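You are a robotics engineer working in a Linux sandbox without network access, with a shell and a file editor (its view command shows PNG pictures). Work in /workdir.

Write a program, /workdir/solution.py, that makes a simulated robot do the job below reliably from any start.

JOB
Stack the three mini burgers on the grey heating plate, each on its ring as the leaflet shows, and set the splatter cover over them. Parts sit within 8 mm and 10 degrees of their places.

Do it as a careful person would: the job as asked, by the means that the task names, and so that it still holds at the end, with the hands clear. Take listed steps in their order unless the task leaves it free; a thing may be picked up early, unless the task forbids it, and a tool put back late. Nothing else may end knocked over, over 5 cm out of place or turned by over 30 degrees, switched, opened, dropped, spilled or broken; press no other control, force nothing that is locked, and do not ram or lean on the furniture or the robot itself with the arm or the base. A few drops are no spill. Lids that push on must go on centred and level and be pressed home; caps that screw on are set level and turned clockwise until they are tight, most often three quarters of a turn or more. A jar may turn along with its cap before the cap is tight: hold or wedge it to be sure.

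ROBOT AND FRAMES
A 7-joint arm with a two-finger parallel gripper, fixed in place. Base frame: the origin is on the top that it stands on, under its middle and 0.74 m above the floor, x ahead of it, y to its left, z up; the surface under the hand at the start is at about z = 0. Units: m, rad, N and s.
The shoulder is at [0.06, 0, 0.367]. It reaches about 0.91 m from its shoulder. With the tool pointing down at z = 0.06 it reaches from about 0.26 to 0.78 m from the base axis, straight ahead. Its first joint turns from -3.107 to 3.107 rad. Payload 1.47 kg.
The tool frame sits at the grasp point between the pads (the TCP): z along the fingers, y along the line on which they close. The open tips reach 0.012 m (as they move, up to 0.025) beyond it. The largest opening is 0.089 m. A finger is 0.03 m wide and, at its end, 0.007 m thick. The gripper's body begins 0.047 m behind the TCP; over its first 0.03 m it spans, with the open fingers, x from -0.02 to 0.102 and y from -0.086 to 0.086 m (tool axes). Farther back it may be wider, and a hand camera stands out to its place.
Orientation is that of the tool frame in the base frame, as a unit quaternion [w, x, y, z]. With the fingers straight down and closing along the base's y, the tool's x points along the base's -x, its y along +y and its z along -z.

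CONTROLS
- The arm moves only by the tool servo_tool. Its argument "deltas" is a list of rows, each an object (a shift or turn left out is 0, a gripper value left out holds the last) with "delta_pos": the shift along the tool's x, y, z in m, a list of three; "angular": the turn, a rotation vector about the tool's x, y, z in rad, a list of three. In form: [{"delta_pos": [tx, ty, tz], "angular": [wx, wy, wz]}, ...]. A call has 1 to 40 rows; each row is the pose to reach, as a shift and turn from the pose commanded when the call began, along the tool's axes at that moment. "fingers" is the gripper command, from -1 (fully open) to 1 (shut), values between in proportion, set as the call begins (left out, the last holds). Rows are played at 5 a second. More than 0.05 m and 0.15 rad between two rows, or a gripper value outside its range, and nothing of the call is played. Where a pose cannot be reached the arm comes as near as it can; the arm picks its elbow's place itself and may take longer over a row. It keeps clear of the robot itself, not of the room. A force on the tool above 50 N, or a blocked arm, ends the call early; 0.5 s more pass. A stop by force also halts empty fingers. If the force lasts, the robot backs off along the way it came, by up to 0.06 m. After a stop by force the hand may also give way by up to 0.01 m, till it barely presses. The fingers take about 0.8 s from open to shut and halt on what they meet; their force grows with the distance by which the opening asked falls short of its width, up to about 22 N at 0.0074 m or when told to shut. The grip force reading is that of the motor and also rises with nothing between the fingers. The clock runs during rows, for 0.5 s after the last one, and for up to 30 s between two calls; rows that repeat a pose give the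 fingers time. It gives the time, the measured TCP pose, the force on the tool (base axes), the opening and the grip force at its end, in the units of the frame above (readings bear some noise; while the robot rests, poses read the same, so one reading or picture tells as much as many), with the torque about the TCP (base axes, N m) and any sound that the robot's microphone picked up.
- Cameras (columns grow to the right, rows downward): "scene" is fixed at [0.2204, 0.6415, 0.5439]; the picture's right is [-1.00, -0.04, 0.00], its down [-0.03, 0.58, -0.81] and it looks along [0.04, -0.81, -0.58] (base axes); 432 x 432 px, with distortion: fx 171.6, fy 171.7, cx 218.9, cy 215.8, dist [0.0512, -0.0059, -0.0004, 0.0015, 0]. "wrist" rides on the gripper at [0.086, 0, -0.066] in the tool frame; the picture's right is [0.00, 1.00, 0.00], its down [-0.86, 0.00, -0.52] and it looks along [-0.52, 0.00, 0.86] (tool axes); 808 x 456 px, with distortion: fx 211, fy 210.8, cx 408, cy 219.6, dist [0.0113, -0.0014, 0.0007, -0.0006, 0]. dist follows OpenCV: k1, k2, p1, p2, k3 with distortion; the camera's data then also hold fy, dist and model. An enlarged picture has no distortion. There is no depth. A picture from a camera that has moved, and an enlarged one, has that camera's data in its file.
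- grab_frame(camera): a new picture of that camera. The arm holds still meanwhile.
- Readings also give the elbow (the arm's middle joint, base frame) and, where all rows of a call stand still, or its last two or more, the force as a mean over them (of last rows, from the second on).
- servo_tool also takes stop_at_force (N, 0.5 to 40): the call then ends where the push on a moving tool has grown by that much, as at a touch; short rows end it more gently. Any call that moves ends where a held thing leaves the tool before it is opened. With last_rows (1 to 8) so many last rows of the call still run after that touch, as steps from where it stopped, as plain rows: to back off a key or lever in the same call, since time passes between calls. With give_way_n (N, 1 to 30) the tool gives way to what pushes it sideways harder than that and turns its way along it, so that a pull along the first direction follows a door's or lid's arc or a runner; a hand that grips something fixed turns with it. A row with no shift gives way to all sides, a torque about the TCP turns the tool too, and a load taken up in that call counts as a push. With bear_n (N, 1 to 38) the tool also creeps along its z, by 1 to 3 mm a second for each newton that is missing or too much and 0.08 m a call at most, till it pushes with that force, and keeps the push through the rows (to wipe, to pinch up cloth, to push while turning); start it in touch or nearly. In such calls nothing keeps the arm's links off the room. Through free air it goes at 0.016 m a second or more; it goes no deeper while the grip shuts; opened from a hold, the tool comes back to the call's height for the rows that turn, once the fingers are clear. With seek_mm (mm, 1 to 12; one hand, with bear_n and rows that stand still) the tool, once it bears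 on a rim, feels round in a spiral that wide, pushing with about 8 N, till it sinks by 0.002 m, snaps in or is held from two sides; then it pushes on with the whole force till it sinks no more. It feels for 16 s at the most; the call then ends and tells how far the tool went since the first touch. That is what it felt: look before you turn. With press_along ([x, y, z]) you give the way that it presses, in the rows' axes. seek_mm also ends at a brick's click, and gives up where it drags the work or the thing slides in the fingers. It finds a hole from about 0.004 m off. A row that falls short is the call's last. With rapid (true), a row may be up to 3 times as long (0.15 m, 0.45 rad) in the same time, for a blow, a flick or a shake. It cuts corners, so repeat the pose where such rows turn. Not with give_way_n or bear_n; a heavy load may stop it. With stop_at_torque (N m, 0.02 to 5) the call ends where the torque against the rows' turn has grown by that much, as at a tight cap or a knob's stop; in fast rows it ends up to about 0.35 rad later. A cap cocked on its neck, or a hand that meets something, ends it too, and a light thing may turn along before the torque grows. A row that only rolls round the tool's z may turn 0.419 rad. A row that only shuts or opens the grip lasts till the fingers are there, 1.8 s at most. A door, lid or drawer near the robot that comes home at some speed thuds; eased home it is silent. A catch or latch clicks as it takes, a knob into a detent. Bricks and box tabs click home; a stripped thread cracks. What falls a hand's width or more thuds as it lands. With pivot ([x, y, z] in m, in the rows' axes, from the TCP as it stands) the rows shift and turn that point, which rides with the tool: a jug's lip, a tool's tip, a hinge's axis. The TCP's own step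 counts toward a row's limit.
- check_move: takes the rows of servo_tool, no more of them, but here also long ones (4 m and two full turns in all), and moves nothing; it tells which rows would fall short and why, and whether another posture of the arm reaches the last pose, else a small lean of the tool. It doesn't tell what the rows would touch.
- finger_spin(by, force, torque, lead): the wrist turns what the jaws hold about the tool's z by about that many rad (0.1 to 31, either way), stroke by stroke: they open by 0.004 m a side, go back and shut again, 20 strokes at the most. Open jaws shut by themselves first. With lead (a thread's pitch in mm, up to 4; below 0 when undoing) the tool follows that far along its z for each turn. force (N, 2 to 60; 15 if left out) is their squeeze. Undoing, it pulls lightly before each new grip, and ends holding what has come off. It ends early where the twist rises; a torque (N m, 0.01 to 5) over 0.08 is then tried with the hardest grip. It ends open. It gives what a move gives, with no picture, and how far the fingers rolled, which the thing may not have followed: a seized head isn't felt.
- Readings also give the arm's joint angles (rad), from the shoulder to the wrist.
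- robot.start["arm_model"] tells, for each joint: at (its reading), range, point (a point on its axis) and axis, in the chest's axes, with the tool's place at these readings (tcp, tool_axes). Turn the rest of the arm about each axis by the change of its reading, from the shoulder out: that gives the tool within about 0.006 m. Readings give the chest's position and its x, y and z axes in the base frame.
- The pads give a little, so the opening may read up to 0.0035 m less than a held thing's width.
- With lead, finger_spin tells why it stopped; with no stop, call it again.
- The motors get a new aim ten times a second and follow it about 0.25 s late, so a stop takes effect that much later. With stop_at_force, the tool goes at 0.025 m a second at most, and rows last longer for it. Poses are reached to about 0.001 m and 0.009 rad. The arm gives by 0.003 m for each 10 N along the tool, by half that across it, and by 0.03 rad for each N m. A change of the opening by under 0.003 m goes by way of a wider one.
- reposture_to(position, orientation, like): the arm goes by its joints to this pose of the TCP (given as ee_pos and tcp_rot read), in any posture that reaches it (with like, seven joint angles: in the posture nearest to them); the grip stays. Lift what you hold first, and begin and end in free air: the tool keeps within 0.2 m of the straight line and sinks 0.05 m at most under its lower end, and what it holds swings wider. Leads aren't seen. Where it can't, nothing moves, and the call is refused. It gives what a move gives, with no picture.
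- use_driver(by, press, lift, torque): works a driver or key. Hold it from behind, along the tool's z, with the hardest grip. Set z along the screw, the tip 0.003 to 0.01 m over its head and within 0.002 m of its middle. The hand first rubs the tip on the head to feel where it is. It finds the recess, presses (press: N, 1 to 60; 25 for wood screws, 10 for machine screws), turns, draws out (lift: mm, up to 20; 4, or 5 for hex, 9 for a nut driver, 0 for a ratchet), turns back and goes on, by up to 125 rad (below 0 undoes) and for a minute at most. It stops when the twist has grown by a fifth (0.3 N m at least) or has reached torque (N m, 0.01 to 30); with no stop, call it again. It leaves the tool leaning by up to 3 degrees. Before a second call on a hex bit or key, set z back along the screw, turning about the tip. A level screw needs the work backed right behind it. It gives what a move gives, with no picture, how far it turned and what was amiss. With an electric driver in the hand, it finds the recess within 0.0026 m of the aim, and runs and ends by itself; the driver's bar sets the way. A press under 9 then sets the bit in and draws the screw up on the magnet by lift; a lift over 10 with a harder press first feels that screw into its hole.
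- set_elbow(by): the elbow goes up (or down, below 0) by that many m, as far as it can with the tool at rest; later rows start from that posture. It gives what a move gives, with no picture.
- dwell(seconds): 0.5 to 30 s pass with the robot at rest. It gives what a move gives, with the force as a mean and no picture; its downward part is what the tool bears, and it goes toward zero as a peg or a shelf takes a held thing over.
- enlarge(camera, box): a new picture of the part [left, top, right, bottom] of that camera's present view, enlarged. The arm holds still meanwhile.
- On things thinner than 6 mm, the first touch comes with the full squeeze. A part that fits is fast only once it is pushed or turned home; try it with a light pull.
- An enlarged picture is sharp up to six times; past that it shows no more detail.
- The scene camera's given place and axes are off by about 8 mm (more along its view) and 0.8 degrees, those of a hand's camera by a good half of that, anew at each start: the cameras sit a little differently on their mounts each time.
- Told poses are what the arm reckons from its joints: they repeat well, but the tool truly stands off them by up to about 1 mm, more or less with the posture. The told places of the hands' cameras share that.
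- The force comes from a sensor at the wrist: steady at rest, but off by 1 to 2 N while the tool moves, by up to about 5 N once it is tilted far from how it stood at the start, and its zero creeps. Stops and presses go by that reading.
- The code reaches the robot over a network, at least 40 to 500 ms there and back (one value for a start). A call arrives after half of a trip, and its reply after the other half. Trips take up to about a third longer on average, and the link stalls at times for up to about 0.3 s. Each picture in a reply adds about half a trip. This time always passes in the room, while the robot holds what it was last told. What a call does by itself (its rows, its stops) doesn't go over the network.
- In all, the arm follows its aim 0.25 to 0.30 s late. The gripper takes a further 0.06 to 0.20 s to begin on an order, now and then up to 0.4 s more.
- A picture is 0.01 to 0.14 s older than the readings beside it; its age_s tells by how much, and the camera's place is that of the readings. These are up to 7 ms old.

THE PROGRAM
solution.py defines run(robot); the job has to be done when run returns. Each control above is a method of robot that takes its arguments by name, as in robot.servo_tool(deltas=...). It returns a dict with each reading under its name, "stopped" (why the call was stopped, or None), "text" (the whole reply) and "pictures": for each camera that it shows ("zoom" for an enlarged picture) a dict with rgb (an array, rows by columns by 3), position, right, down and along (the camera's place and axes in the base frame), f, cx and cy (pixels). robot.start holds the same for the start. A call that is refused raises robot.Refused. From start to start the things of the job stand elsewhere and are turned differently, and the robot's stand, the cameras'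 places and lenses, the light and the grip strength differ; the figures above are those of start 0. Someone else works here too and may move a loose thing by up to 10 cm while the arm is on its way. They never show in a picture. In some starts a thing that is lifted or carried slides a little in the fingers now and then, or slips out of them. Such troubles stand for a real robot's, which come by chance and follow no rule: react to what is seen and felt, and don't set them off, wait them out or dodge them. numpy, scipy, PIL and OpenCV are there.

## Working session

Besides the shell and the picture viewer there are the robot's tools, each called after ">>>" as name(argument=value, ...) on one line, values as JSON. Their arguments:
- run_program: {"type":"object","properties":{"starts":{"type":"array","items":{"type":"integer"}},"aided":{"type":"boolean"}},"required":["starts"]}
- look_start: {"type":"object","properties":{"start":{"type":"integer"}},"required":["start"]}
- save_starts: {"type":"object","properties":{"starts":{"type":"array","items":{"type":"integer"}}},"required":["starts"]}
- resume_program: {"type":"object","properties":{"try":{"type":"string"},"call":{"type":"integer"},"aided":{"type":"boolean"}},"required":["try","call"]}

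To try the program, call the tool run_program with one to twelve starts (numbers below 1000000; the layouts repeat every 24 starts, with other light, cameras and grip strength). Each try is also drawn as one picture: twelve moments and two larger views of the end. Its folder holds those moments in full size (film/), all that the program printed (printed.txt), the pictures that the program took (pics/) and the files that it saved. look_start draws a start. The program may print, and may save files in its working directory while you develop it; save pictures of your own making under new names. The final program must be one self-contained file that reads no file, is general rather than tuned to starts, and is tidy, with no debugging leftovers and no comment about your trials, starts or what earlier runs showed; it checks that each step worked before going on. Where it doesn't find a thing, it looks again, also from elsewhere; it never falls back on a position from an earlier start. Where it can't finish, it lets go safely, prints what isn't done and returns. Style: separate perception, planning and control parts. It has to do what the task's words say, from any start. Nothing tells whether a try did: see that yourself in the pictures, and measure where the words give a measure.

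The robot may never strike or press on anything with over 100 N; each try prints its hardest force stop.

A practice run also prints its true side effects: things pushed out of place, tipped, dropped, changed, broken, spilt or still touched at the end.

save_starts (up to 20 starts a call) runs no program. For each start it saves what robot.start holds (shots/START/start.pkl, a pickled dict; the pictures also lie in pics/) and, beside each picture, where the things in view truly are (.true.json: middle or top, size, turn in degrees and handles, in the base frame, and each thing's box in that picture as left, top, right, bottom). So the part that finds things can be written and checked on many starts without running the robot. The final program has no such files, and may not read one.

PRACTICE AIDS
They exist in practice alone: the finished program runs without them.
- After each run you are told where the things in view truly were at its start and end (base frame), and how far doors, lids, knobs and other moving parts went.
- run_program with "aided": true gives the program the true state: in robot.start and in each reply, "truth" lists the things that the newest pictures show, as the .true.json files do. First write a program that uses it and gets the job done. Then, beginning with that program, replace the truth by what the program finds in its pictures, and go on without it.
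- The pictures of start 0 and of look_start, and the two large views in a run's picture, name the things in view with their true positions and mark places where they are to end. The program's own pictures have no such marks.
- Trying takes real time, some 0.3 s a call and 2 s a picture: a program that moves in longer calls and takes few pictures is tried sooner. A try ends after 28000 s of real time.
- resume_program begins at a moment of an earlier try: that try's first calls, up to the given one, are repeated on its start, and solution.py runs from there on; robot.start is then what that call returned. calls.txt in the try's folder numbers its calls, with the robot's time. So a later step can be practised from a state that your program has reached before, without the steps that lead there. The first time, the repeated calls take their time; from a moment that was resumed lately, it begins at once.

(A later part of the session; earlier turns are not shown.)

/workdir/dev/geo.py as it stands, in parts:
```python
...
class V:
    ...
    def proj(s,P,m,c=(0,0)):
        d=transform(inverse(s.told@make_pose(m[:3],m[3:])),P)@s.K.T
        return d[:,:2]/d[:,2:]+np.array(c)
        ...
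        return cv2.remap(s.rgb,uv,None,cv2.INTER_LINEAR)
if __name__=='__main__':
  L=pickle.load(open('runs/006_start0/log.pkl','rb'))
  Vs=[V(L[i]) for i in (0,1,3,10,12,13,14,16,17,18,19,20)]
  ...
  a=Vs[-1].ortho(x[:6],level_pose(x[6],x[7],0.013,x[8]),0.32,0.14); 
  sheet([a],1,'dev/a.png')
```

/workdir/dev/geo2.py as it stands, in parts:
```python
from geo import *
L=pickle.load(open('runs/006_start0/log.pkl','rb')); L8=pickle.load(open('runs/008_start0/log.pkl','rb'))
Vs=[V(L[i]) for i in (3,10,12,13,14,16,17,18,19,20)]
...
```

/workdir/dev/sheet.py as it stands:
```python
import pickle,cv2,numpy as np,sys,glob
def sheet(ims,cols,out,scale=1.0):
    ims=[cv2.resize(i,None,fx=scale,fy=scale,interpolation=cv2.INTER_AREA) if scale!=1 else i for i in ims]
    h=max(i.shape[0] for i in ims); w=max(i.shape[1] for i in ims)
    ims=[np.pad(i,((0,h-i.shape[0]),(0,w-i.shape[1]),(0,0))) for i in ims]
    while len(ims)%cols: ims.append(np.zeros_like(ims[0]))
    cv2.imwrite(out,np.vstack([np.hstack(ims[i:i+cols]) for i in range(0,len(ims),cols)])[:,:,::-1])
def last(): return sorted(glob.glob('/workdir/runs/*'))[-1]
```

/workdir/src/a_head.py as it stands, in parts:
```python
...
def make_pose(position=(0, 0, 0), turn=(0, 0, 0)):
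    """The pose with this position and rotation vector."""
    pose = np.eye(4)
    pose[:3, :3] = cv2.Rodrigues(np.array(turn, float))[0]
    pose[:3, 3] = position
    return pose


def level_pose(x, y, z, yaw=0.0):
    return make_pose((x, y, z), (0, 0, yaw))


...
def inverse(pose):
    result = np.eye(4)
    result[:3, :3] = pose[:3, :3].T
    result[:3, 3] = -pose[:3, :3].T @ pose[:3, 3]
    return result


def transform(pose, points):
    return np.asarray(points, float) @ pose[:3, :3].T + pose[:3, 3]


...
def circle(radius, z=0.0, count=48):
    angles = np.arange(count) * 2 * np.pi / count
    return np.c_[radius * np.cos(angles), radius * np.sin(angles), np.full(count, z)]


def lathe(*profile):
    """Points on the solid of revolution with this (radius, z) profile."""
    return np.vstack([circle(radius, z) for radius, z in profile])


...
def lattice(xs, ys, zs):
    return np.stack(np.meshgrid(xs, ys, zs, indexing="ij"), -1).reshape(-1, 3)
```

>>> run_program(starts=[0,2,7,10,13,17,20,22], aided=true)

```text
start 0: the program ran to its end; ended at 95 s after 67 calls; force stops 0; side effects: none; picture: runs/009_start0/film.png
truly, at the start (base frame, m): heating plate middle [0.273, -0.2, 0.007], turned -90.0 degrees; mini bun base middle [0.201, 0.058, 0.018], turned -53.0 degrees; mini patty middle [0.234, -0.513, 0.016], turned -97.0 degrees; cheddar square middle [0.414, -0.608, 0.02], turned -90.0 degrees; tomato slice middle [0.435, -0.699, 0.005], turned -73.0 degrees; mini bun top middle [0.406, 0.161, 0.017], turned 80.0 degrees; mini bun base middle [0.524, 0.268, 0.008], turned 62.0 degrees; mini patty middle [0.558, -0.449, 0.006], turned 68.0 degrees; cheddar square middle [0.414, -0.52, 0.02], turned -90.0 degrees; mini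 patty middle [0.276, -0.401, 0.016], turned -161.0 degrees; mini bun top middle [0.433, 0.026, 0.012], turned 93.0 degrees; mini bun base middle [0.185, 0.306, 0.015], turned 153.0 degrees; chicken fillet middle [0.178, -0.3, 0.008], turned -145.0 degrees; onion ring middle [0.32, -0.683, 0.006], turned -179.0 degrees; cheddar square middle [0.414, -0.432, 0.02], turned -90.0 degrees; mini bun top middle [0.292, 0.02, 0.02], turned 167.0 degrees
truly, at the end (base frame, m): heating plate middle [0.273, -0.2, 0.007], turned -90.0 degrees; mini bun base middle [0.201, 0.058, 0.018], turned -53.0 degrees; mini patty middle [0.234, -0.513, 0.016], turned -97.0 degrees; cheddar square middle [0.414, -0.608, 0.02], turned -90.0 degrees; tomato slice middle [0.435, -0.699, 0.005], turned -73.0 degrees; mini bun top middle [0.406, 0.161, 0.017], turned 80.0 degrees; mini bun base middle [0.525, 0.269, 0.008], turned 63.0 degrees; mini patty middle [0.558, -0.449, 0.006], turned 68.0 degrees; cheddar square middle [0.414, -0.52, 0.02], turned -90.0 degrees; mini patty middle [0.276, -0.401, 0.016], turned -161.0 degrees; mini bun top middle [0.49, -0.041, 0.012], turned 93.0 degrees; mini bun base middle [0.185, 0.306, 0.015], turned 153.0 degrees; chicken fillet middle [0.178, -0.3, 0.008], turned -145.0 degrees; cheddar square middle [0.414, -0.432, 0.02], turned -90.0 degrees; mini bun top middle [0.292, 0.02, 0.02], turned 167.0 degrees; splatter cover middle [0.439, -0.21, 0.051], turned -76.0 degrees
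37] [-0.003, 0.969, 0.246, 0.0] F [0.1, -0.1, 0.3] w 0.0533 g 0.8 stopped in row 1: the held thing left the tool; the commanded pose is now the measured one None
ask 0.052 fing -0.169 68.8 [0.5241, 0.2683, 0.024] [-0.003, 0.969, 0.246, 0.0] F [0.1, -0.3, 0.8] w 0.0533 g 2.9 stopped in row 1: the held thing left the tool; the commanded pose is now the measured one None
ask 0.051 fing -0.146 70.5 [0.5242, 0.2684, 0.0238] [-0.003, 0.969, 0.246, 0.0] F [0.0, 0.0, 0.0] w 0.0522 g 0.7 stopped in row 1: the held thing left the tool; the commanded pose is now the measured one None
ask 0.05 fing -0.124 72.3 [0.5238, 0.2686, 0.0232] [-0.003, 0.969, 0.246, 0.0] F [-0.4, 0.1, 1.1] w 0.0522 g 4.6 stopped in row 1: the held thing left the tool; the commanded pose is now the measured one None
fing -0.573 73.5 [0.5236, 0.2683, 0.023] [-0.003, 0.969, 0.246, 0.0] F [0.2, -0.1, 0.1] w 0.0703 g 0.0 None None
 74.9 [0.5236, 0.2679, 0.1496] [0.001, 0.969, 0.247, 0.0] F [0.0, -0.1, -0.3] w 0.0703 g 0.0 None None
 79.4 [0.4329, 0.0265, 0.0902] [0.001, 0.921, 0.389, 0.0] F [0.1, 0.0, 0.0] w 0.0703 g 0.1 None None
 80.4 [0.4325, 0.0257, 0.0437] [-0.004, 0.921, 0.389, 0.0] F [0.1, -0.1, 0.1] w 0.0703 g 0.0 None None
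 82.0 [0.4337, 0.0258, 0.0232] [0.0, 0.922, 0.388, -0.001] F [-0.1, 0.0, 0.1] w 0.0703 g 0.0 None None
ask 0.054 fing -0.213 83.2 [0.4338, 0.0258, 0.0232] [0.0, 0.922, 0.388, -0.001] F [0.1, 0.1, 0.1] w 0.0544 g 0.1 None None
ask 0.053 fing -0.191 84.5 [0.4338, 0.0258, 0.0232] [0.0, 0.922, 0.388, -0.001] F [0.1, 0.1, 0.2] w 0.0529 g 0.1 None None
ask 0.052 fing -0.169 85.9 [0.4338, 0.0258, 0.0233] [0.0, 0.922, 0.388, 0.0] F [0.4, 0.0, 0.6] w 0.0522 g 0.0 None None
ask 0.051 fing -0.146 87.3 [0.4338, 0.0259, 0.0234] [0.0, 0.922, 0.388, 0.0] F [0.2, 0.0, 0.7] w 0.0511 g 0.2 None None
ask 0.05 fing -0.124 88.6 [0.4339, 0.0259, 0.0236] [-0.001, 0.922, 0.388, 0.0] F [0.3, 0.1, 1.0] w 0.0496 g 0.1 None None
ask 0.049 fing -0.101 89.4 [0.4339, 0.0259, 0.0236] [-0.001, 0.922, 0.388, 0.0] F [0.4, 0.0, 0.9] w 0.0496 g 0.0 None None
ask 0.048 fing -0.079 90.8 [0.4338, 0.0258, 0.0241] [0.001, 0.922, 0.388, 0.0] F [-0.1, -0.5, 1.1] w 0.0477 g 0.0 None None
ask 0.046 fing -0.034 92.1 [0.4335, 0.026, 0.0241] [0.0, 0.921, 0.389, 0.0] F [-1.1, 0.6, 2.3] w 0.0462 g 0.2 None None
fing -0.573 93.3 [0.4335, 0.0259, 0.0229] [0.0, 0.921, 0.389, 0.0] F [0.0, -0.2, 0.1] w 0.0696 g 0.0 None None
 94.8 [0.4317, 0.0263, 0.1505] [0.0, 0.921, 0.389, 0.001] F [0.2, -0.1, 0.3] w 0.0696 g 0.1 None None

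start 2: the program crashed; ended at 17 s after 12 calls; force stops 0; side effects: none; picture: runs/009_start2/film.png
truly, at the start (base frame, m): heating plate middle [0.236, -0.125, 0.007], turned -90.0 degrees; mini bun base middle [0.295, 0.051, 0.018], turned 162.0 degrees; mini patty middle [0.29, -0.584, 0.016], turned 87.0 degrees; cheddar square middle [0.452, -0.551, 0.02], turned -86.0 degrees; tomato slice middle [0.088, -0.269, 0.005], turned -18.0 degrees; mini bun top middle [0.22, 0.216, 0.022], turned 162.0 degrees; mini bun base middle [0.425, 0.056, 0.008], turned 67.0 degrees; mini patty middle [0.302, -0.418, 0.016], turned -79.0 degrees; cheddar square middle [0.445, -0.463, 0.02], turned -86.0 degrees; mini patty middle [0.235, -0.131, 0.012], turned 122.0 degrees; mini bun top middle [0.434, 0.155, 0.012], turned -151.0 degrees; mini bun base middle [0.49, 0.308, 0.008], turned -157.0 degrees; chicken fillet middle [0.258, -0.235, 0.014], turned 90.0 degrees; onion ring middle [0.064, -0.483, 0.006], turned -86.0 degrees; cheddar square middle [0.439, -0.375, 0.02], turned -86.0 degrees; mini bun top middle [0.213, 0.348, 0.018], turned 76.0 degrees
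truly, at the end (base frame, m): heating plate middle [0.236, -0.125, 0.007], turned -90.0 degrees; mini bun base middle [0.295, 0.051, 0.018], turned 162.0 degrees; mini patty middle [0.29, -0.584, 0.016], turned 87.0 degrees; cheddar square middle [0.452, -0.551, 0.02], turned -86.0 degrees; tomato slice middle [0.088, -0.269, 0.005], turned -18.0 degrees; mini bun top middle [0.22, 0.216, 0.022], turned 162.0 degrees; mini bun base middle [0.425, 0.056, 0.008], turned 67.0 degrees; mini patty middle [0.302, -0.418, 0.016], turned -79.0 degrees; cheddar square middle [0.445, -0.463, 0.02], turned -86.0 degrees; mini patty middle [0.235, -0.131, 0.012], turned 122.0 degrees; mini bun top middle [0.434, 0.155, 0.012], turned -151.0 degrees; mini bun base middle [0.49, 0.308, 0.008], turned -157.0 degrees; chicken fillet middle [0.258, -0.235, 0.014], turned 90.0 degrees; onion ring middle [0.064, -0.483, 0.006], turned -86.0 degrees; cheddar square middle [0.439, -0.375, 0.02], turned -86.0 degrees; mini bun top middle [0.213, 0.348, 0.018], turned 76.0 degrees
Traceback (most recent call last):
  File "solution.py", line 87, in run
    goto(a,K,[c[0],c[1],z],az+rel,lean); snap(a,'calib')
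    ~~~~^^^^^^^^^^^^^^^^^^^^^^^^^^^^^^^
  File "solution.py", line 42, in goto
    q,e=K.ik(p,R,[az,0.3,0,2.0,0,0.8,-rel]); assert e<1e-3,(p,e)
                                                    ^^^^^^
AssertionError: (array([ 0.26382388, -0.14476128,  0.22      ]), np.float64(0.023598332557179445))

start 7: the program ran to its end; ended at 48 s after 35 calls; force stops 0; side effects: none; picture: runs/009_start7/film.png
truly, at the start (base frame, m): heating plate middle [0.328, 0.113, 0.007], turned 146.0 degrees; mini bun base middle [0.306, 0.254, 0.008], turned 30.0 degrees; mini patty middle [0.681, -0.298, 0.006], turned -67.0 degrees; cheddar square middle [0.687, -0.102, 0.02], turned -45.0 degrees; tomato slice middle [0.752, 0.017, 0.005], turned -56.0 degrees; mini bun top middle [0.297, 0.417, 0.012], turned 134.0 degrees; mini bun base middle [0.028, 0.313, 0.018], turned -44.0 degrees; mini patty middle [0.569, -0.276, 0.016], turned -48.0 degrees; cheddar square middle [0.625, -0.039, 0.02], turned -45.0 degrees; mini patty middle [0.276, -0.009, 0.006], turned 8.0 degrees; mini bun top middle [0.29, 0.151, 0.018], turned 135.0 degrees; mini bun base middle [-0.042, 0.465, 0.008], turned 36.0 degrees; chicken fillet middle [0.391, -0.07, 0.015], turned 148.0 degrees; onion ring middle [0.601, -0.191, 0.016], turned 38.0 degrees; cheddar square middle [0.563, 0.023, 0.02], turned -45.0 degrees; mini bun top middle [0.19, 0.464, 0.012], turned -139.0 degrees
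truly, at the end (base frame, m): heating plate middle [0.328, 0.113, 0.007], turned 146.0 degrees; mini bun base middle [0.306, 0.254, 0.008], turned 30.0 degrees; mini patty middle [0.681, -0.298, 0.006], turned -67.0 degrees; cheddar square middle [0.687, -0.102, 0.02], turned -45.0 degrees; tomato slice middle [0.752, 0.017, 0.005], turned -56.0 degrees; mini bun top middle [0.297, 0.417, 0.012], turned 134.0 degrees; mini bun base middle [0.028, 0.313, 0.018], turned -44.0 degrees; mini patty middle [0.569, -0.276, 0.016], turned -48.0 degrees; cheddar square middle [0.625, -0.039, 0.02], turned -45.0 degrees; mini patty middle [0.276, -0.009, 0.006], turned 8.0 degrees; mini bun top middle [0.29, 0.151, 0.018], turned 135.0 degrees; mini bun base middle [-0.042, 0.465, 0.008], turned 36.0 degrees; chicken fillet middle [0.391, -0.07, 0.015], turned 148.0 degrees; onion ring middle [0.601, -0.191, 0.016], turned 38.0 degrees; cheddar square middle [0.563, 0.023, 0.02], turned -45.0 degrees; mini bun top middle [0.19, 0.464, 0.012], turned -139.0 degrees

start 10: the program ran to its end; ended at 60 s after 40 calls; force stops 0; side effects: none; picture: runs/009_start10/film.png
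truly, at the start (base frame, m): heating plate middle [0.292, -0.255, 0.007], turned -90.0 degrees; mini bun base middle [0.503, -0.022, 0.008], turned 179.0 degrees; mini patty middle [0.252, -0.748, 0.014], turned -171.0 degrees; cheddar square middle [0.432, -0.68, 0.02], turned -86.0 degrees; tomato slice middle [0.529, -0.461, 0.005], turned 175.0 degrees; mini bun top middle [0.24, 0.002, 0.022], turned 22.0 degrees; mini bun base middle [0.343, -0.002, 0.018], turned 171.0 degrees; mini patty middle [0.186, -0.49, 0.012], turned 168.0 degrees; cheddar square middle [0.426, -0.592, 0.02], turned -86.0 degrees; mini patty middle [0.292, -0.144, 0.013], turned 180.0 degrees; mini bun top middle [0.402, 0.122, 0.019], turned -157.0 degrees; mini bun base middle [0.277, 0.28, 0.008], turned 99.0 degrees; chicken fillet middle [0.138, -0.293, 0.008], turned 117.0 degrees; onion ring middle [0.079, -0.614, 0.006], turned 72.0 degrees; cheddar square middle [0.42, -0.505, 0.02], turned -86.0 degrees; mini bun top middle [0.38, 0.21, 0.022], turned 17.0 degrees
truly, at the end (base frame, m): heating plate middle [0.292, -0.255, 0.007], turned -90.0 degrees; mini bun base middle [0.503, -0.022, 0.008], turned 179.0 degrees; mini patty middle [0.252, -0.748, 0.014], turned -171.0 degrees; cheddar square middle [0.432, -0.68, 0.02], turned -86.0 degrees; tomato slice middle [0.529, -0.461, 0.005], turned 175.0 degrees; mini bun top middle [0.24, 0.002, 0.022], turned 22.0 degrees; mini bun base middle [0.343, -0.002, 0.018], turned 171.0 degrees; mini patty middle [0.186, -0.49, 0.012], turned 168.0 degrees; cheddar square middle [0.426, -0.592, 0.02], turned -86.0 degrees; mini patty middle [0.292, -0.144, 0.013], turned 180.0 degrees; mini bun top middle [0.402, 0.122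, 0.019], turned -157.0 degrees; mini bun base middle [0.277, 0.28, 0.008], turned 99.0 degrees; chicken fillet middle [0.138, -0.293, 0.008], turned 117.0 degrees; onion ring middle [0.079, -0.614, 0.006], turned 72.0 degrees; cheddar square middle [0.42, -0.505, 0.02], turned -86.0 degrees; mini bun top middle [0.38, 0.21, 0.022], turned 17.0 degrees

start 13: the program crashed; ended at 19 s after 12 calls; force stops 0; side effects: none; picture: runs/009_start13/film.png
truly, at the start (base frame, m): heating plate middle [0.273, -0.05, 0.007], turned -90.0 degrees; mini bun base middle [0.387, 0.031, 0.008], turned 92.0 degrees; mini patty middle [0.119, -0.435, 0.006], turned 106.0 degrees; cheddar square middle [0.414, -0.458, 0.02], turned -90.0 degrees; tomato slice middle [0.327, -0.293, 0.015], turned -64.0 degrees; mini bun top middle [0.251, 0.215, 0.022], turned 48.0 degrees; mini bun base middle [0.157, 0.386, 0.018], turned 20.0 degrees; mini patty middle [0.129, -0.275, 0.006], turned 81.0 degrees; cheddar square middle [0.414, -0.37, 0.02], turned -90.0 degrees; mini patty middle [0.564, -0.266, 0.006], turned -4.0 degrees; mini bun top middle [0.5, 0.24, 0.012], turned -15.0 degrees; mini bun base middle [0.159, 0.195, 0.018], turned -77.0 degrees; chicken fillet middle [0.153, -0.18, 0.008], turned 29.0 degrees; onion ring middle [0.408, -0.167, 0.006], turned -81.0 degrees; cheddar square middle [0.414, -0.282, 0.02], turned -90.0 degrees; mini bun top middle [0.292, 0.421, 0.018], turned -121.0 degrees
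truly, at the end (base frame, m): heating plate middle [0.273, -0.05, 0.007], turned -90.0 degrees; mini bun base middle [0.387, 0.031, 0.008], turned 92.0 degrees; mini patty middle [0.119, -0.435, 0.006], turned 106.0 degrees; cheddar square middle [0.414, -0.458, 0.02], turned -90.0 degrees; tomato slice middle [0.327, -0.293, 0.015], turned -64.0 degrees; mini bun top middle [0.251, 0.215, 0.022], turned 48.0 degrees; mini bun base middle [0.157, 0.386, 0.018], turned 20.0 degrees; mini patty middle [0.129, -0.275, 0.006], turned 81.0 degrees; cheddar square middle [0.414, -0.37, 0.02], turned -90.0 degrees; mini patty middle [0.564, -0.266, 0.006], turned -4.0 degrees; mini bun top middle [0.5, 0.24, 0.012], turned -15.0 degrees; mini bun base middle [0.159, 0.195, 0.018], turned -77.0 degrees; chicken fillet middle [0.153, -0.18, 0.008], turned 29.0 degrees; onion ring middle [0.408, -0.167, 0.006], turned -81.0 degrees; cheddar square middle [0.414, -0.282, 0.02], turned -90.0 degrees; mini bun top middle [0.292, 0.421, 0.018], turned -121.0 degrees
Traceback (most recent call last):
  File "solution.py", line 87, in run
    goto(a,K,[c[0],c[1],z],az+rel,lean); snap(a,'calib')
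    ~~~~^^^^^^^^^^^^^^^^^^^^^^^^^^^^^^^
  File "solution.py", line 42, in goto
    q,e=K.ik(p,R,[az,0.3,0,2.0,0,0.8,-rel]); assert e<1e-3,(p,e)
                                                    ^^^^^^
AssertionError: (array([ 0.30338423, -0.05713245,  0.22      ]), np.float64(0.02407648821276626))

start 17: the program crashed; ended at 0 s after 1 calls; force stops 0; side effects: none; picture: runs/009_start17/film.png
truly, at the start (base frame, m): heating plate middle [0.294, -0.207, 0.007], turned -84.0 degrees; mini bun base middle [0.163, -0.018, 0.017], turned -100.0 degrees; mini patty middle [0.117, -0.501, 0.006], turned -105.0 degrees; cheddar square middle [0.414, -0.608, 0.02], turned -90.0 degrees; tomato slice middle [0.322, -0.437, 0.015], turned -91.0 degrees; mini bun top middle [0.422, 0.192, 0.012], turned 143.0 degrees; mini bun base middle [0.259, 0.014, 0.018], turned 73.0 degrees; mini patty middle [0.081, -0.25, 0.006], turned -179.0 degrees; cheddar square middle [0.414, -0.52, 0.02], turned -90.0 degrees; mini patty middle [0.165, -0.275, 0.006], turned 12.0 degrees; mini bun top middle [0.246, 0.093, 0.022], turned -99.0 degrees; mini bun base middle [0.297, 0.304, 0.008], turned -65.0 degrees; chicken fillet middle [0.217, -0.517, 0.018], turned 90.0 degrees; onion ring middle [0.142, -0.606, 0.006], turned 167.0 degrees; cheddar square middle [0.414, -0.432, 0.02], turned -90.0 degrees; mini bun top middle [0.474, 0.027, 0.012], turned 177.0 degrees
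truly, at the end (base frame, m): heating plate middle [0.294, -0.207, 0.007], turned -84.0 degrees; mini bun base middle [0.163, -0.018, 0.017], turned -100.0 degrees; mini patty middle [0.117, -0.501, 0.006], turned -105.0 degrees; cheddar square middle [0.414, -0.608, 0.02], turned -90.0 degrees; tomato slice middle [0.322, -0.437, 0.015], turned -91.0 degrees; mini bun top middle [0.422, 0.192, 0.012], turned 143.0 degrees; mini bun base middle [0.259, 0.014, 0.018], turned 73.0 degrees; mini patty middle [0.081, -0.25, 0.006], turned -179.0 degrees; cheddar square middle [0.414, -0.52, 0.02], turned -90.0 degrees; mini patty middle [0.165, -0.275, 0.006], turned 12.0 degrees; mini bun top middle [0.246, 0.093, 0.022], turned -99.0 degrees; mini bun base middle [0.297, 0.304, 0.008], turned -65.0 degrees; chicken fillet middle [0.217, -0.517, 0.018], turned 90.0 degrees; onion ring middle [0.142, -0.606, 0.006], turned 167.0 degrees; cheddar square middle [0.414, -0.432, 0.02], turned -90.0 degrees; mini bun top middle [0.474, 0.027, 0.012], turned 177.0 degrees
Traceback (most recent call last):
  File "solution.py", line 75, in run
    goto(a,K,polar(az0,0.33,0.33),az0,0.2)
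    ~~~~^^^^^^^^^^^^^^^^^^^^^^^^^^^^^^^^^^
  File "solution.py", line 43, in goto
    a.last=a.r.reposture_to(position=list(map(float,p)),orientation=list(map(float,quat(R))),like=list(map(float,q)))
           ~~~~~~~~~~~~~~~~^^^^^^^^^^^^^^^^^^^^^^^^^^^^^^^^^^^^^^^^^^^^^^^^^^^^^^^^^^^^^^^^^^^^^^^^^^^^^^^^^^^^^^^^^^
Refused: it found no way there; nothing moved

start 20: the program ran to its end; ended at 60 s after 40 calls; force stops 0; side effects: none; picture: runs/009_start20/film.png
truly, at the start (base frame, m): heating plate middle [0.285, 0.257, 0.007], turned -91.0 degrees; mini bun base middle [0.294, 0.349, 0.014], turned 51.0 degrees; mini patty middle [0.203, -0.137, 0.016], turned 105.0 degrees; cheddar square middle [0.414, -0.158, 0.02], turned -90.0 degrees; tomato slice middle [0.293, -0.063, 0.015], turned 62.0 degrees; mini bun top middle [0.238, 0.603, 0.022], turned 53.0 degrees; mini bun base middle [0.223, 0.461, 0.018], turned -95.0 degrees; mini patty middle [0.123, -0.225, 0.006], turned -74.0 degrees; cheddar square middle [0.414, -0.07, 0.02], turned -90.0 degrees; mini patty middle [0.243, 0.05, 0.016], turned -22.0 degrees; mini bun top middle [0.46, 0.544, 0.012], turned 92.0 degrees; mini bun base middle [0.257, 0.782, 0.008], turned -148.0 degrees; chicken fillet middle [0.13, 0.273, 0.008], turned 153.0 degrees; onion ring middle [0.332, -0.186, 0.016], turned 39.0 degrees; cheddar square middle [0.414, 0.018, 0.02], turned -90.0 degrees; mini bun top middle [0.538, 0.649, 0.012], turned -164.0 degrees
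truly, at the end (base frame, m): heating plate middle [0.285, 0.257, 0.007], turned -91.0 degrees; mini bun base middle [0.294, 0.349, 0.014], turned 51.0 degrees; mini patty middle [0.203, -0.137, 0.016], turned 105.0 degrees; cheddar square middle [0.414, -0.158, 0.02], turned -90.0 degrees; tomato slice middle [0.293, -0.063, 0.015], turned 62.0 degrees; mini bun top middle [0.238, 0.603, 0.022], turned 53.0 degrees; mini bun base middle [0.223, 0.461, 0.018], turned -95.0 degrees; mini patty middle [0.123, -0.225, 0.006], turned -74.0 degrees; cheddar square middle [0.414, -0.07, 0.02], turned -90.0 degrees; mini patty middle [0.243, 0.05, 0.016], turned -22.0 degrees; mini bun top middle [0.46, 0.544, 0.012], turned 92.0 degrees; mini bun base middle [0.257, 0.782, 0.008], turned -148.0 degrees; chicken fillet middle [0.13, 0.273, 0.008], turned 153.0 degrees; onion ring middle [0.332, -0.186, 0.016], turned 39.0 degrees; cheddar square middle [0.414, 0.018, 0.02], turned -90.0 degrees; mini bun top middle [0.538, 0.649, 0.012], turned -164.0 degrees

start 22: the program ran to its end; ended at 57 s after 40 calls; force stops 0; side effects: none; picture: runs/009_start22/film.png
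truly, at the start (base frame, m): heating plate middle [0.288, 0.156, 0.007], turned -85.0 degrees; mini bun base middle [0.16, 0.065, 0.008], turned 107.0 degrees; mini patty middle [0.2, -0.037, 0.016], turned -118.0 degrees; cheddar square middle [0.414, -0.258, 0.02], turned -90.0 degrees; tomato slice middle [0.551, -0.105, 0.005], turned -95.0 degrees; mini bun top middle [0.3, 0.268, 0.02], turned -113.0 degrees; mini bun base middle [0.147, 0.648, 0.018], turned 91.0 degrees; mini patty middle [0.057, -0.263, 0.006], turned -101.0 degrees; cheddar square middle [0.414, -0.17, 0.02], turned -90.0 degrees; mini patty middle [0.139, -0.352, 0.006], turned -170.0 degrees; mini bun top middle [0.141, 0.43, 0.022], turned -132.0 degrees; mini bun base middle [0.414, 0.539, 0.008], turned 37.0 degrees; chicken fillet middle [0.236, -0.199, 0.018], turned -13.0 degrees; onion ring middle [0.331, -0.089, 0.016], turned 161.0 degrees; cheddar square middle [0.414, -0.082, 0.02], turned -90.0 degrees; mini bun top middle [0.288, 0.42, 0.018], turned 70.0 degrees
truly, at the end (base frame, m): heating plate middle [0.288, 0.156, 0.007], turned -85.0 degrees; mini bun base middle [0.16, 0.065, 0.008], turned 107.0 degrees; mini patty middle [0.2, -0.037, 0.016], turned -118.0 degrees; cheddar square middle [0.414, -0.258, 0.02], turned -90.0 degrees; tomato slice middle [0.551, -0.105, 0.005], turned -95.0 degrees; mini bun top middle [0.3, 0.268, 0.02], turned -113.0 degrees; mini bun base middle [0.147, 0.648, 0.018], turned 91.0 degrees; mini patty middle [0.057, -0.263, 0.006], turned -101.0 degrees; cheddar square middle [0.414, -0.17, 0.02], turned -90.0 degrees; mini patty middle [0.139, -0.352, 0.006], turned -170.0 degrees; mini bun top middle [0.141, 0.43, 0.022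], turned -132.0 degrees; chicken fillet middle [0.236, -0.199, 0.018], turned -13.0 degrees; onion ring middle [0.331, -0.089, 0.016], turned 161.0 degrees; cheddar square middle [0.414, -0.082, 0.02], turned -90.0 degrees; mini bun top middle [0.288, 0.42, 0.018], turned 70.0 degrees; splatter cover middle [0.436, 0.152, 0.051], turned -90.0 degrees
```

```bash
cd /workdir; ls runs; grep -h ask runs/*start0/printed.txt | tail -13 | sed -E 's/\[[-0-9., ]*\] F/F/'
```

```text
002_start1
004_start0
005_start0
006_start0
007_start0
008_start0
009_start0
009_start10
009_start13
009_start17
009_start2
009_start20
009_start22
009_start7
ask 0.054 fing -0.213 65.8 [0.5242, 0.2684, 0.0235] F [0.1, 0.0, 0.0] w 0.054 g 0.8 None None
ask 0.053 fing -0.191 67.5 [0.5241, 0.2683, 0.0237] F [0.1, -0.1, 0.3] w 0.0533 g 0.8 stopped in row 1: the held thing left the tool; the commanded pose is now the measured one None
ask 0.052 fing -0.169 68.8 [0.5241, 0.2683, 0.024] F [0.1, -0.3, 0.8] w 0.0533 g 2.9 stopped in row 1: the held thing left the tool; the commanded pose is now the measured one None
ask 0.051 fing -0.146 70.5 [0.5242, 0.2684, 0.0238] F [0.0, 0.0, 0.0] w 0.0522 g 0.7 stopped in row 1: the held thing left the tool; the commanded pose is now the measured one None
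ask 0.05 fing -0.124 72.3 [0.5238, 0.2686, 0.0232] F [-0.4, 0.1, 1.1] w 0.0522 g 4.6 stopped in row 1: the held thing left the tool; the commanded pose is now the measured one None
ask 0.054 fing -0.213 83.2 [0.4338, 0.0258, 0.0232] F [0.1, 0.1, 0.1] w 0.0544 g 0.1 None None
ask 0.053 fing -0.191 84.5 [0.4338, 0.0258, 0.0232] F [0.1, 0.1, 0.2] w 0.0529 g 0.1 None None
ask 0.052 fing -0.169 85.9 [0.4338, 0.0258, 0.0233] F [0.4, 0.0, 0.6] w 0.0522 g 0.0 None None
ask 0.051 fing -0.146 87.3 [0.4338, 0.0259, 0.0234] F [0.2, 0.0, 0.7] w 0.0511 g 0.2 None None
ask 0.05 fing -0.124 88.6 [0.4339, 0.0259, 0.0236] F [0.3, 0.1, 1.0] w 0.0496 g 0.1 None None
ask 0.049 fing -0.101 89.4 [0.4339, 0.0259, 0.0236] F [0.4, 0.0, 0.9] w 0.0496 g 0.0 None None
ask 0.048 fing -0.079 90.8 [0.4338, 0.0258, 0.0241] F [-0.1, -0.5, 1.1] w 0.0477 g 0.0 None None
ask 0.046 fing -0.034 92.1 [0.4335, 0.026, 0.0241] F [-1.1, 0.6, 2.3] w 0.0462 g 0.2 None None
```

```bash
cd /workdir
python3 -c "
import pickle
for s in range(24):
    d=pickle.load(open(f'shots/{s}/start.pkl','rb')); print(s,d['joint angles'],d['ee_pos'])
"
```

```text
0 [-0.916, -0.497, 0.257, 2.628, 0.15, 1.0, 2.375] [0.313, -0.1896, 0.2819]
1 [-0.853, -0.18, 0.117, 2.19, 0.023, 1.129, 2.393] [0.372, -0.2787, 0.3415]
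2 [-1.11, -0.276, 0.094, 2.478, 0.031, 0.937, 2.103] [0.2553, -0.3132, 0.276]
3 [1.147, -0.291, -0.833, 2.531, -0.293, 0.831, -2.608] [0.4129, 0.1118, 0.235]
4 [-1.279, -0.454, 0.072, 2.485, 0.035, 1.11, 1.911] [0.182, -0.3129, 0.3229]
5 [-1.578, -0.278, 0.089, 2.611, 0.033, 0.806, 1.627] [0.0881, -0.3465, 0.2355]
6 [-0.862, -0.208, 0.112, 2.283, 0.026, 1.065, 2.372] [0.3573, -0.2746, 0.3193]
7 [-0.731, -0.192, 0.251, 2.286, 0.056, 1.04, 2.628] [0.4249, -0.1836, 0.3113]
8 [1.541, -0.532, -1.239, 2.334, -0.576, 1.079, -2.491] [0.4557, 0.0777, 0.2755]
9 [-1.506, -0.291, 0.101, 2.618, 0.04, 0.813, 1.705] [0.1166, -0.34, 0.2366]
10 [-0.871, -0.182, 0.058, 2.187, 0.012, 1.136, 2.323] [0.3483, -0.3027, 0.3438]
11 [-1.859, -0.892, 1.222, 2.231, 0.838, 1.396, 2.135] [0.4437, -0.1318, 0.3098]
12 [1.524, -0.538, -1.246, 2.335, -0.585, 1.072, -2.51] [0.4579, 0.0687, 0.2736]
13 [-0.735, -0.082, 0.079, 2.244, 0.009, 0.981, 2.482] [0.4025, -0.2623, 0.2896]
14 [-0.878, -0.096, 0.038, 2.234, 0.003, 1.004, 2.3] [0.348, -0.3205, 0.2982]
15 [0.635, 0.016, 0.122, 2.3, -0.003, 0.824, -2.382] [0.378, 0.3003, 0.237]
16 [-0.918, -0.154, 0.094, 2.464, 0.017, 0.831, 2.302] [0.3238, -0.2847, 0.2441]
17 [-1.258, 0.138, -0.077, 1.953, 0.012, 1.051, 1.801] [0.1796, -0.4897, 0.3004]
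18 [-1.805, -0.948, 1.269, 2.269, 0.909, 1.381, 2.176] [0.4522, -0.1002, 0.2855]
19 [1.461, -0.681, -1.33, 2.344, -0.747, 1.121, -2.564] [0.4628, 0.0001, 0.2578]
20 [1.204, 0.166, 0.117, 2.018, -0.023, 0.958, -1.81] [0.1863, 0.4845, 0.2675]
21 [-0.527, 0.141, -0.007, 2.128, 0.002, 0.873, 2.606] [0.4742, -0.2459, 0.2423]
22 [-1.414, -0.88, 1.045, 2.272, 0.737, 1.454, 2.457] [0.4324, -0.0135, 0.3443]
23 [1.246, -0.253, 0.11, 2.543, 0.037, 0.852, -1.813] [0.1371, 0.3543, 0.2495]
```

```bash
cd /workdir; cat > dev/label.py <<'E'
from geo import *
import glob
def merged(L):
    T={}
    for p in L:
        for t in p['truth'] or []: T[(t['name'],tuple(t['centre']))]=t
    return list(T.values())
def calib(L,pl):
    Vs=[V(p) for p in L if p['tag'] in('calib',)]
    x=np.r_[np.zeros(6),pl['centre'][:2],np.radians(pl['yaw'])]; C=circle(1,0,48); c=(-.5,-.5)
    pts=lambda x,k,r=0.03: transform(level_pose(x[6],x[7],0.006,x[8]),C*r+[k*0.086,0,0])
    for rng in (0.012,0.01,0.008,0.005,0.004,0.003):
        M=[]
        for v in Vs:
          for k in (-1,0,1):
            uv=v.proj(pts(x,k),x[:6],c); d=v.proj(pts(x,k,0.03+rng),x[:6],c)-uv
            t=np.linspace(-1,1,41); S=(uv[:,None]+t[None,:,None]*d[:,None]).astype(np.float32)
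            pr=cv2.remap(v.g,S,None,cv2.INTER_LINEAR); b=np.maximum(pr[:,0],pr[:,-1]); w=np.clip(pr-(b+0.5*(pr.max(1)-b))[:,None],0,None)
            ok=(pr.max(1)>1.25*b)&(pr.min(1)>35); tt=(w*t).sum(1)/(w.sum(1)+1e-9)
            tg=np.roll(uv,1,0)-np.roll(uv,-1,0); n=np.c_[tg[:,1],-tg[:,0]]; n/=np.linalg.norm(n,axis=1)[:,None]
            M.append((v,k,ok,uv+tt[:,None]*d,n))
        res=lambda x: np.concatenate([((v.proj(pts(x,k),x[:6],c)-m)*n).sum(1)[ok] for v,k,ok,m,n in M]+[x[3:6]*100])
        r=least_squares(res,x,loss='soft_l1',f_scale=0.3,x_scale=0.001); x=r.x
    print(x,len(r.fun),np.median(np.abs(r.fun)),pl['centre'],pl['yaw']); return x[:6]
def feats(rgb,ref):
    Lg=np.log(cv2.GaussianBlur(rgb.astype(np.float32),(0,0),0.8)+4)-ref
    return np.dstack([Lg[...,0]-Lg[...,1],Lg[...,1]-Lg[...,2],Lg[...,1]])
def tref(rgbs):
    X=np.vstack([np.log(cv2.GaussianBlur(r.astype(np.float32),(0,0),1.5)[::4,::4]+4).reshape(-1,3) for r in rgbs])
    u=X[:,0]-X[:,1]; v=X[:,1]-X[:,2]; g=(u-0.45*v<-0.085)&(X[:,1]>3.7)
    m=X[g]; l=np.median(m[:,1]); return np.array([l+np.median(u[g]),l,l-np.median(v[g])])
if __name__=='__main__':
  S={}; DS=[]
  for d in sorted(glob.glob('runs/009*/log.pkl'))+['runs/006_start0/log.pkl','runs/008_start0/log.pkl']:
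    L=pickle.load(open(d,'rb')); T=merged(L[:9])
    if '009' in d:
        m=calib(L,[t for t in T if 'plate' in t['name']][0])
        if 'start0' in d: m0=m
    else: m=m0
    ref=tref([p['rgb'] for p in L if p['tag']=='survey']); print(d,np.exp(ref), sorted({t['name'] for t in merged(L) if t['size'][0]>0.1}))
    DS.append((d,m,ref))
    for p in L:
        v=V(p); F=feats(v.rgb,ref); zoom=p['f']>220
        for t in p['truth']:
            n=t['name']; c=np.array(t['centre']); h=t['size'][2]; P={}
            if t['size'][0]<0.1:
                if t['tilt']>3: continue
                top=h/2
                if 'onion' in n: P[n]=lathe((0.019,top*.8),(0.021,top),(0.023,top*.8))
                elif 'top' in n: P[n]=lathe((0.004,top),(0.01,top-.001),(0.016,top-.004),(0.021,top-.008)); side=(0.027,-0.007)
                else: P[n]=lathe((0.004,top),(0.01,top),(0.016,top),(0.021,top))
                w=v.told[:3,3]-c; 
                if np.hypot(*w[:2])>0.7*w[2] and np.linalg.norm(w)<(0.3 if zoom else 0.2) and ('bun' in n or 'chick' in n or 'patty' in n):
                    a=np.arctan2(w[1],w[0])+np.linspace(-.8,.8,40); P[n+' side']=np.c_[0.0275*np.cos(a),0.0275*np.sin(a),0*a-(0.005 if 'top' in n else 0)]
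                G=make_pose(c)
            else:
                G=level_pose(c[0],c[1],0,np.radians(t['yaw']))
                if 'plate' in n: P[n]=np.vstack([lattice([-.129,-.043,.043,.129,-.086,0,.086],np.linspace(-.02,.02,9),[.006]),lattice(np.linspace(-.13,.13,30),[.056],[.013])])
                elif 'board' in n: P[n]=lattice(np.linspace(-.12,.12,25),np.linspace(-.085,.05,15),[.01])
                elif 'cover' in n: P[n]=lattice(np.linspace(-.08,.08,20),[-.025,.025],[.08]); P['knob']=lathe((0.003,.102),(0.007,.102))
            for k,Q in P.items():
                Q=transform(G,Q); dd=transform(inverse(v.told),Q)
                if dd[:,2].min()<0.03 or np.linalg.norm(dd.mean(0))>0.62: continue
                uv=v.proj(Q,m,(-.5,-.5)).round().astype(int); rr=dd[:,1]/dd[:,2]
                ok=(uv[:,0]>3)&(uv[:,0]<804)&(uv[:,1]>3)&(uv[:,1]<450)&(rr<0.08)
                if ok.sum()>8: S.setdefault(k,[]).append(F[uv[ok,1],uv[ok,0]])
  pickle.dump(DS,open('dev/ds.pkl','wb'))
  im=np.full((900,1500,3),255,np.uint8); rs=np.random.default_rng(1)
  for i,(k,v) in enumerate(sorted(S.items())):
    X=np.vstack(v); md=np.median(X,0); sd=1.48*np.median(np.abs(X-md),0); print(f'{k:22s}',len(v),md.round(2),sd.round(3),np.percentile(X[:,2],[3,97]).round(2))
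    col=cv2.cvtColor(np.uint8([[[i*47%180,255,130+110*(i%2)]]]),cv2.COLOR_HSV2RGB)[0,0].tolist()
    for x in X[rs.choice(len(X),1500)]:
        cv2.circle(im,(int(80+x[0]*520),int(740-x[1]*450)),0,col,-1); cv2.circle(im,(int(1250+x[2]*280),int(740-x[1]*450)),0,col,-1)
    cv2.putText(im,k,(10,20+i*18),0,0.5,col,1); cv2.putText(im,k.replace('mini ',''),(int(80+md[0]*520),int(740-md[1]*450)),0,0.4,(0,0,0),1)
  sheet([im],1,'dev/a.png')
E
python3 dev/label.py
```

```text
[ 0.0043  0.0038  0.0015 -0.0055 -0.0098  0.0076  0.2734 -0.2001 -1.588 ] 579 0.17427494183449954 [0.273, -0.2, 0.007] -90.0
runs/009_start0/log.pkl [101.7597 107.0823  84.7456] ['bun board', 'fillings board', 'heating plate', 'leaflet', 'splatter cover']
[ 0.0033  0.0025 -0.0023 -0.0005 -0.0017 -0.0026  0.292  -0.2557 -1.5699] 508 0.16981458969984578 [0.292, -0.255, 0.007] -90.0
runs/009_start10/log.pkl [109.0625 121.0413  97.0335] ['heating plate']
[-0.0027  0.0003 -0.0019 -0.0017 -0.0007 -0.0046  0.2847  0.2574 -1.5824] 474 0.14021555134266883 [0.285, 0.257, 0.007] -91.0
runs/009_start20/log.pkl [110.6793 119.4628  92.8996] ['heating plate']
[-0.0052 -0.0028  0.0084 -0.0031 -0.0012 -0.0032  0.2874  0.1553 -1.4724] 525 0.1682398003696706 [0.288, 0.156, 0.007] -85.0
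runs/009_start22/log.pkl [112.7151 117.442   90.3808] ['heating plate']
[-0.0028 -0.0061  0.0027  0.0031 -0.0073 -0.0044  0.3288  0.1133  2.5363] 470 0.13598231922207504 [0.328, 0.113, 0.007] 146.0
runs/009_start7/log.pkl [117.0953 125.8412  96.6444] ['heating plate']
runs/006_start0/log.pkl [ 99.0575 104.1997  82.5386] ['bun board', 'fillings board', 'heating plate', 'leaflet', 'splatter cover']
runs/008_start0/log.pkl [101.6407 106.9447  84.6368] ['bun board', 'fillings board', 'heating plate', 'leaflet', 'splatter cover']
bun board              7 [ 0.34  0.12 -0.22] [0.035 0.072 0.161] [-0.56  0.07]
cheddar square         106 [0.42 1.19 0.06] [0.013 0.148 0.101] [-0.35  0.2 ]
chicken fillet         21 [ 0.54  0.52 -0.14] [0.014 0.048 0.058] [-0.68 -0.05]
chicken fillet side    2 [ 0.56  0.76 -1.06] [0.028 0.119 0.162] [-1.58 -0.68]
fillings board         16 [ 0.14 -0.11  0.3 ] [0.015 0.029 0.205] [-0.86  0.47]
heating plate          54 [ 0.1  -0.19 -0.37] [0.01  0.015 0.148] [-0.95 -0.03]
knob                   6 [ 1.07 -0.02 -0.87] [0.042 0.058 0.157] [-1.09 -0.31]
mini bun base          53 [0.19 0.07 0.35] [0.022 0.016 0.121] [-0.42  0.48]
mini bun base side     2 [ 0.36  0.35 -0.43] [0.032 0.052 0.14 ] [-0.59 -0.3 ]
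mini bun top           49 [ 0.46  0.31 -0.17] [0.059 0.143 0.179] [-0.53  0.14]
mini bun top side      3 [ 0.34  0.51 -0.58] [0.026 0.05  0.106] [-0.74 -0.42]
mini patty             71 [ 0.42  0.08 -0.75] [0.049 0.079 0.196] [-1.18 -0.28]
mini patty side        13 [ 0.4   0.16 -1.35] [0.068 0.061 0.238] [-1.72 -0.88]
onion ring             22 [0.29 0.4  0.03] [0.024 0.07  0.135] [-0.38  0.29]
splatter cover         10 [ 0.04 -0.09 -0.1 ] [0.03  0.018 0.093] [-0.32  0.12]
tomato slice           17 [ 0.99  0.28 -0.68] [0.066 0.07  0.141] [-0.99 -0.42]
```

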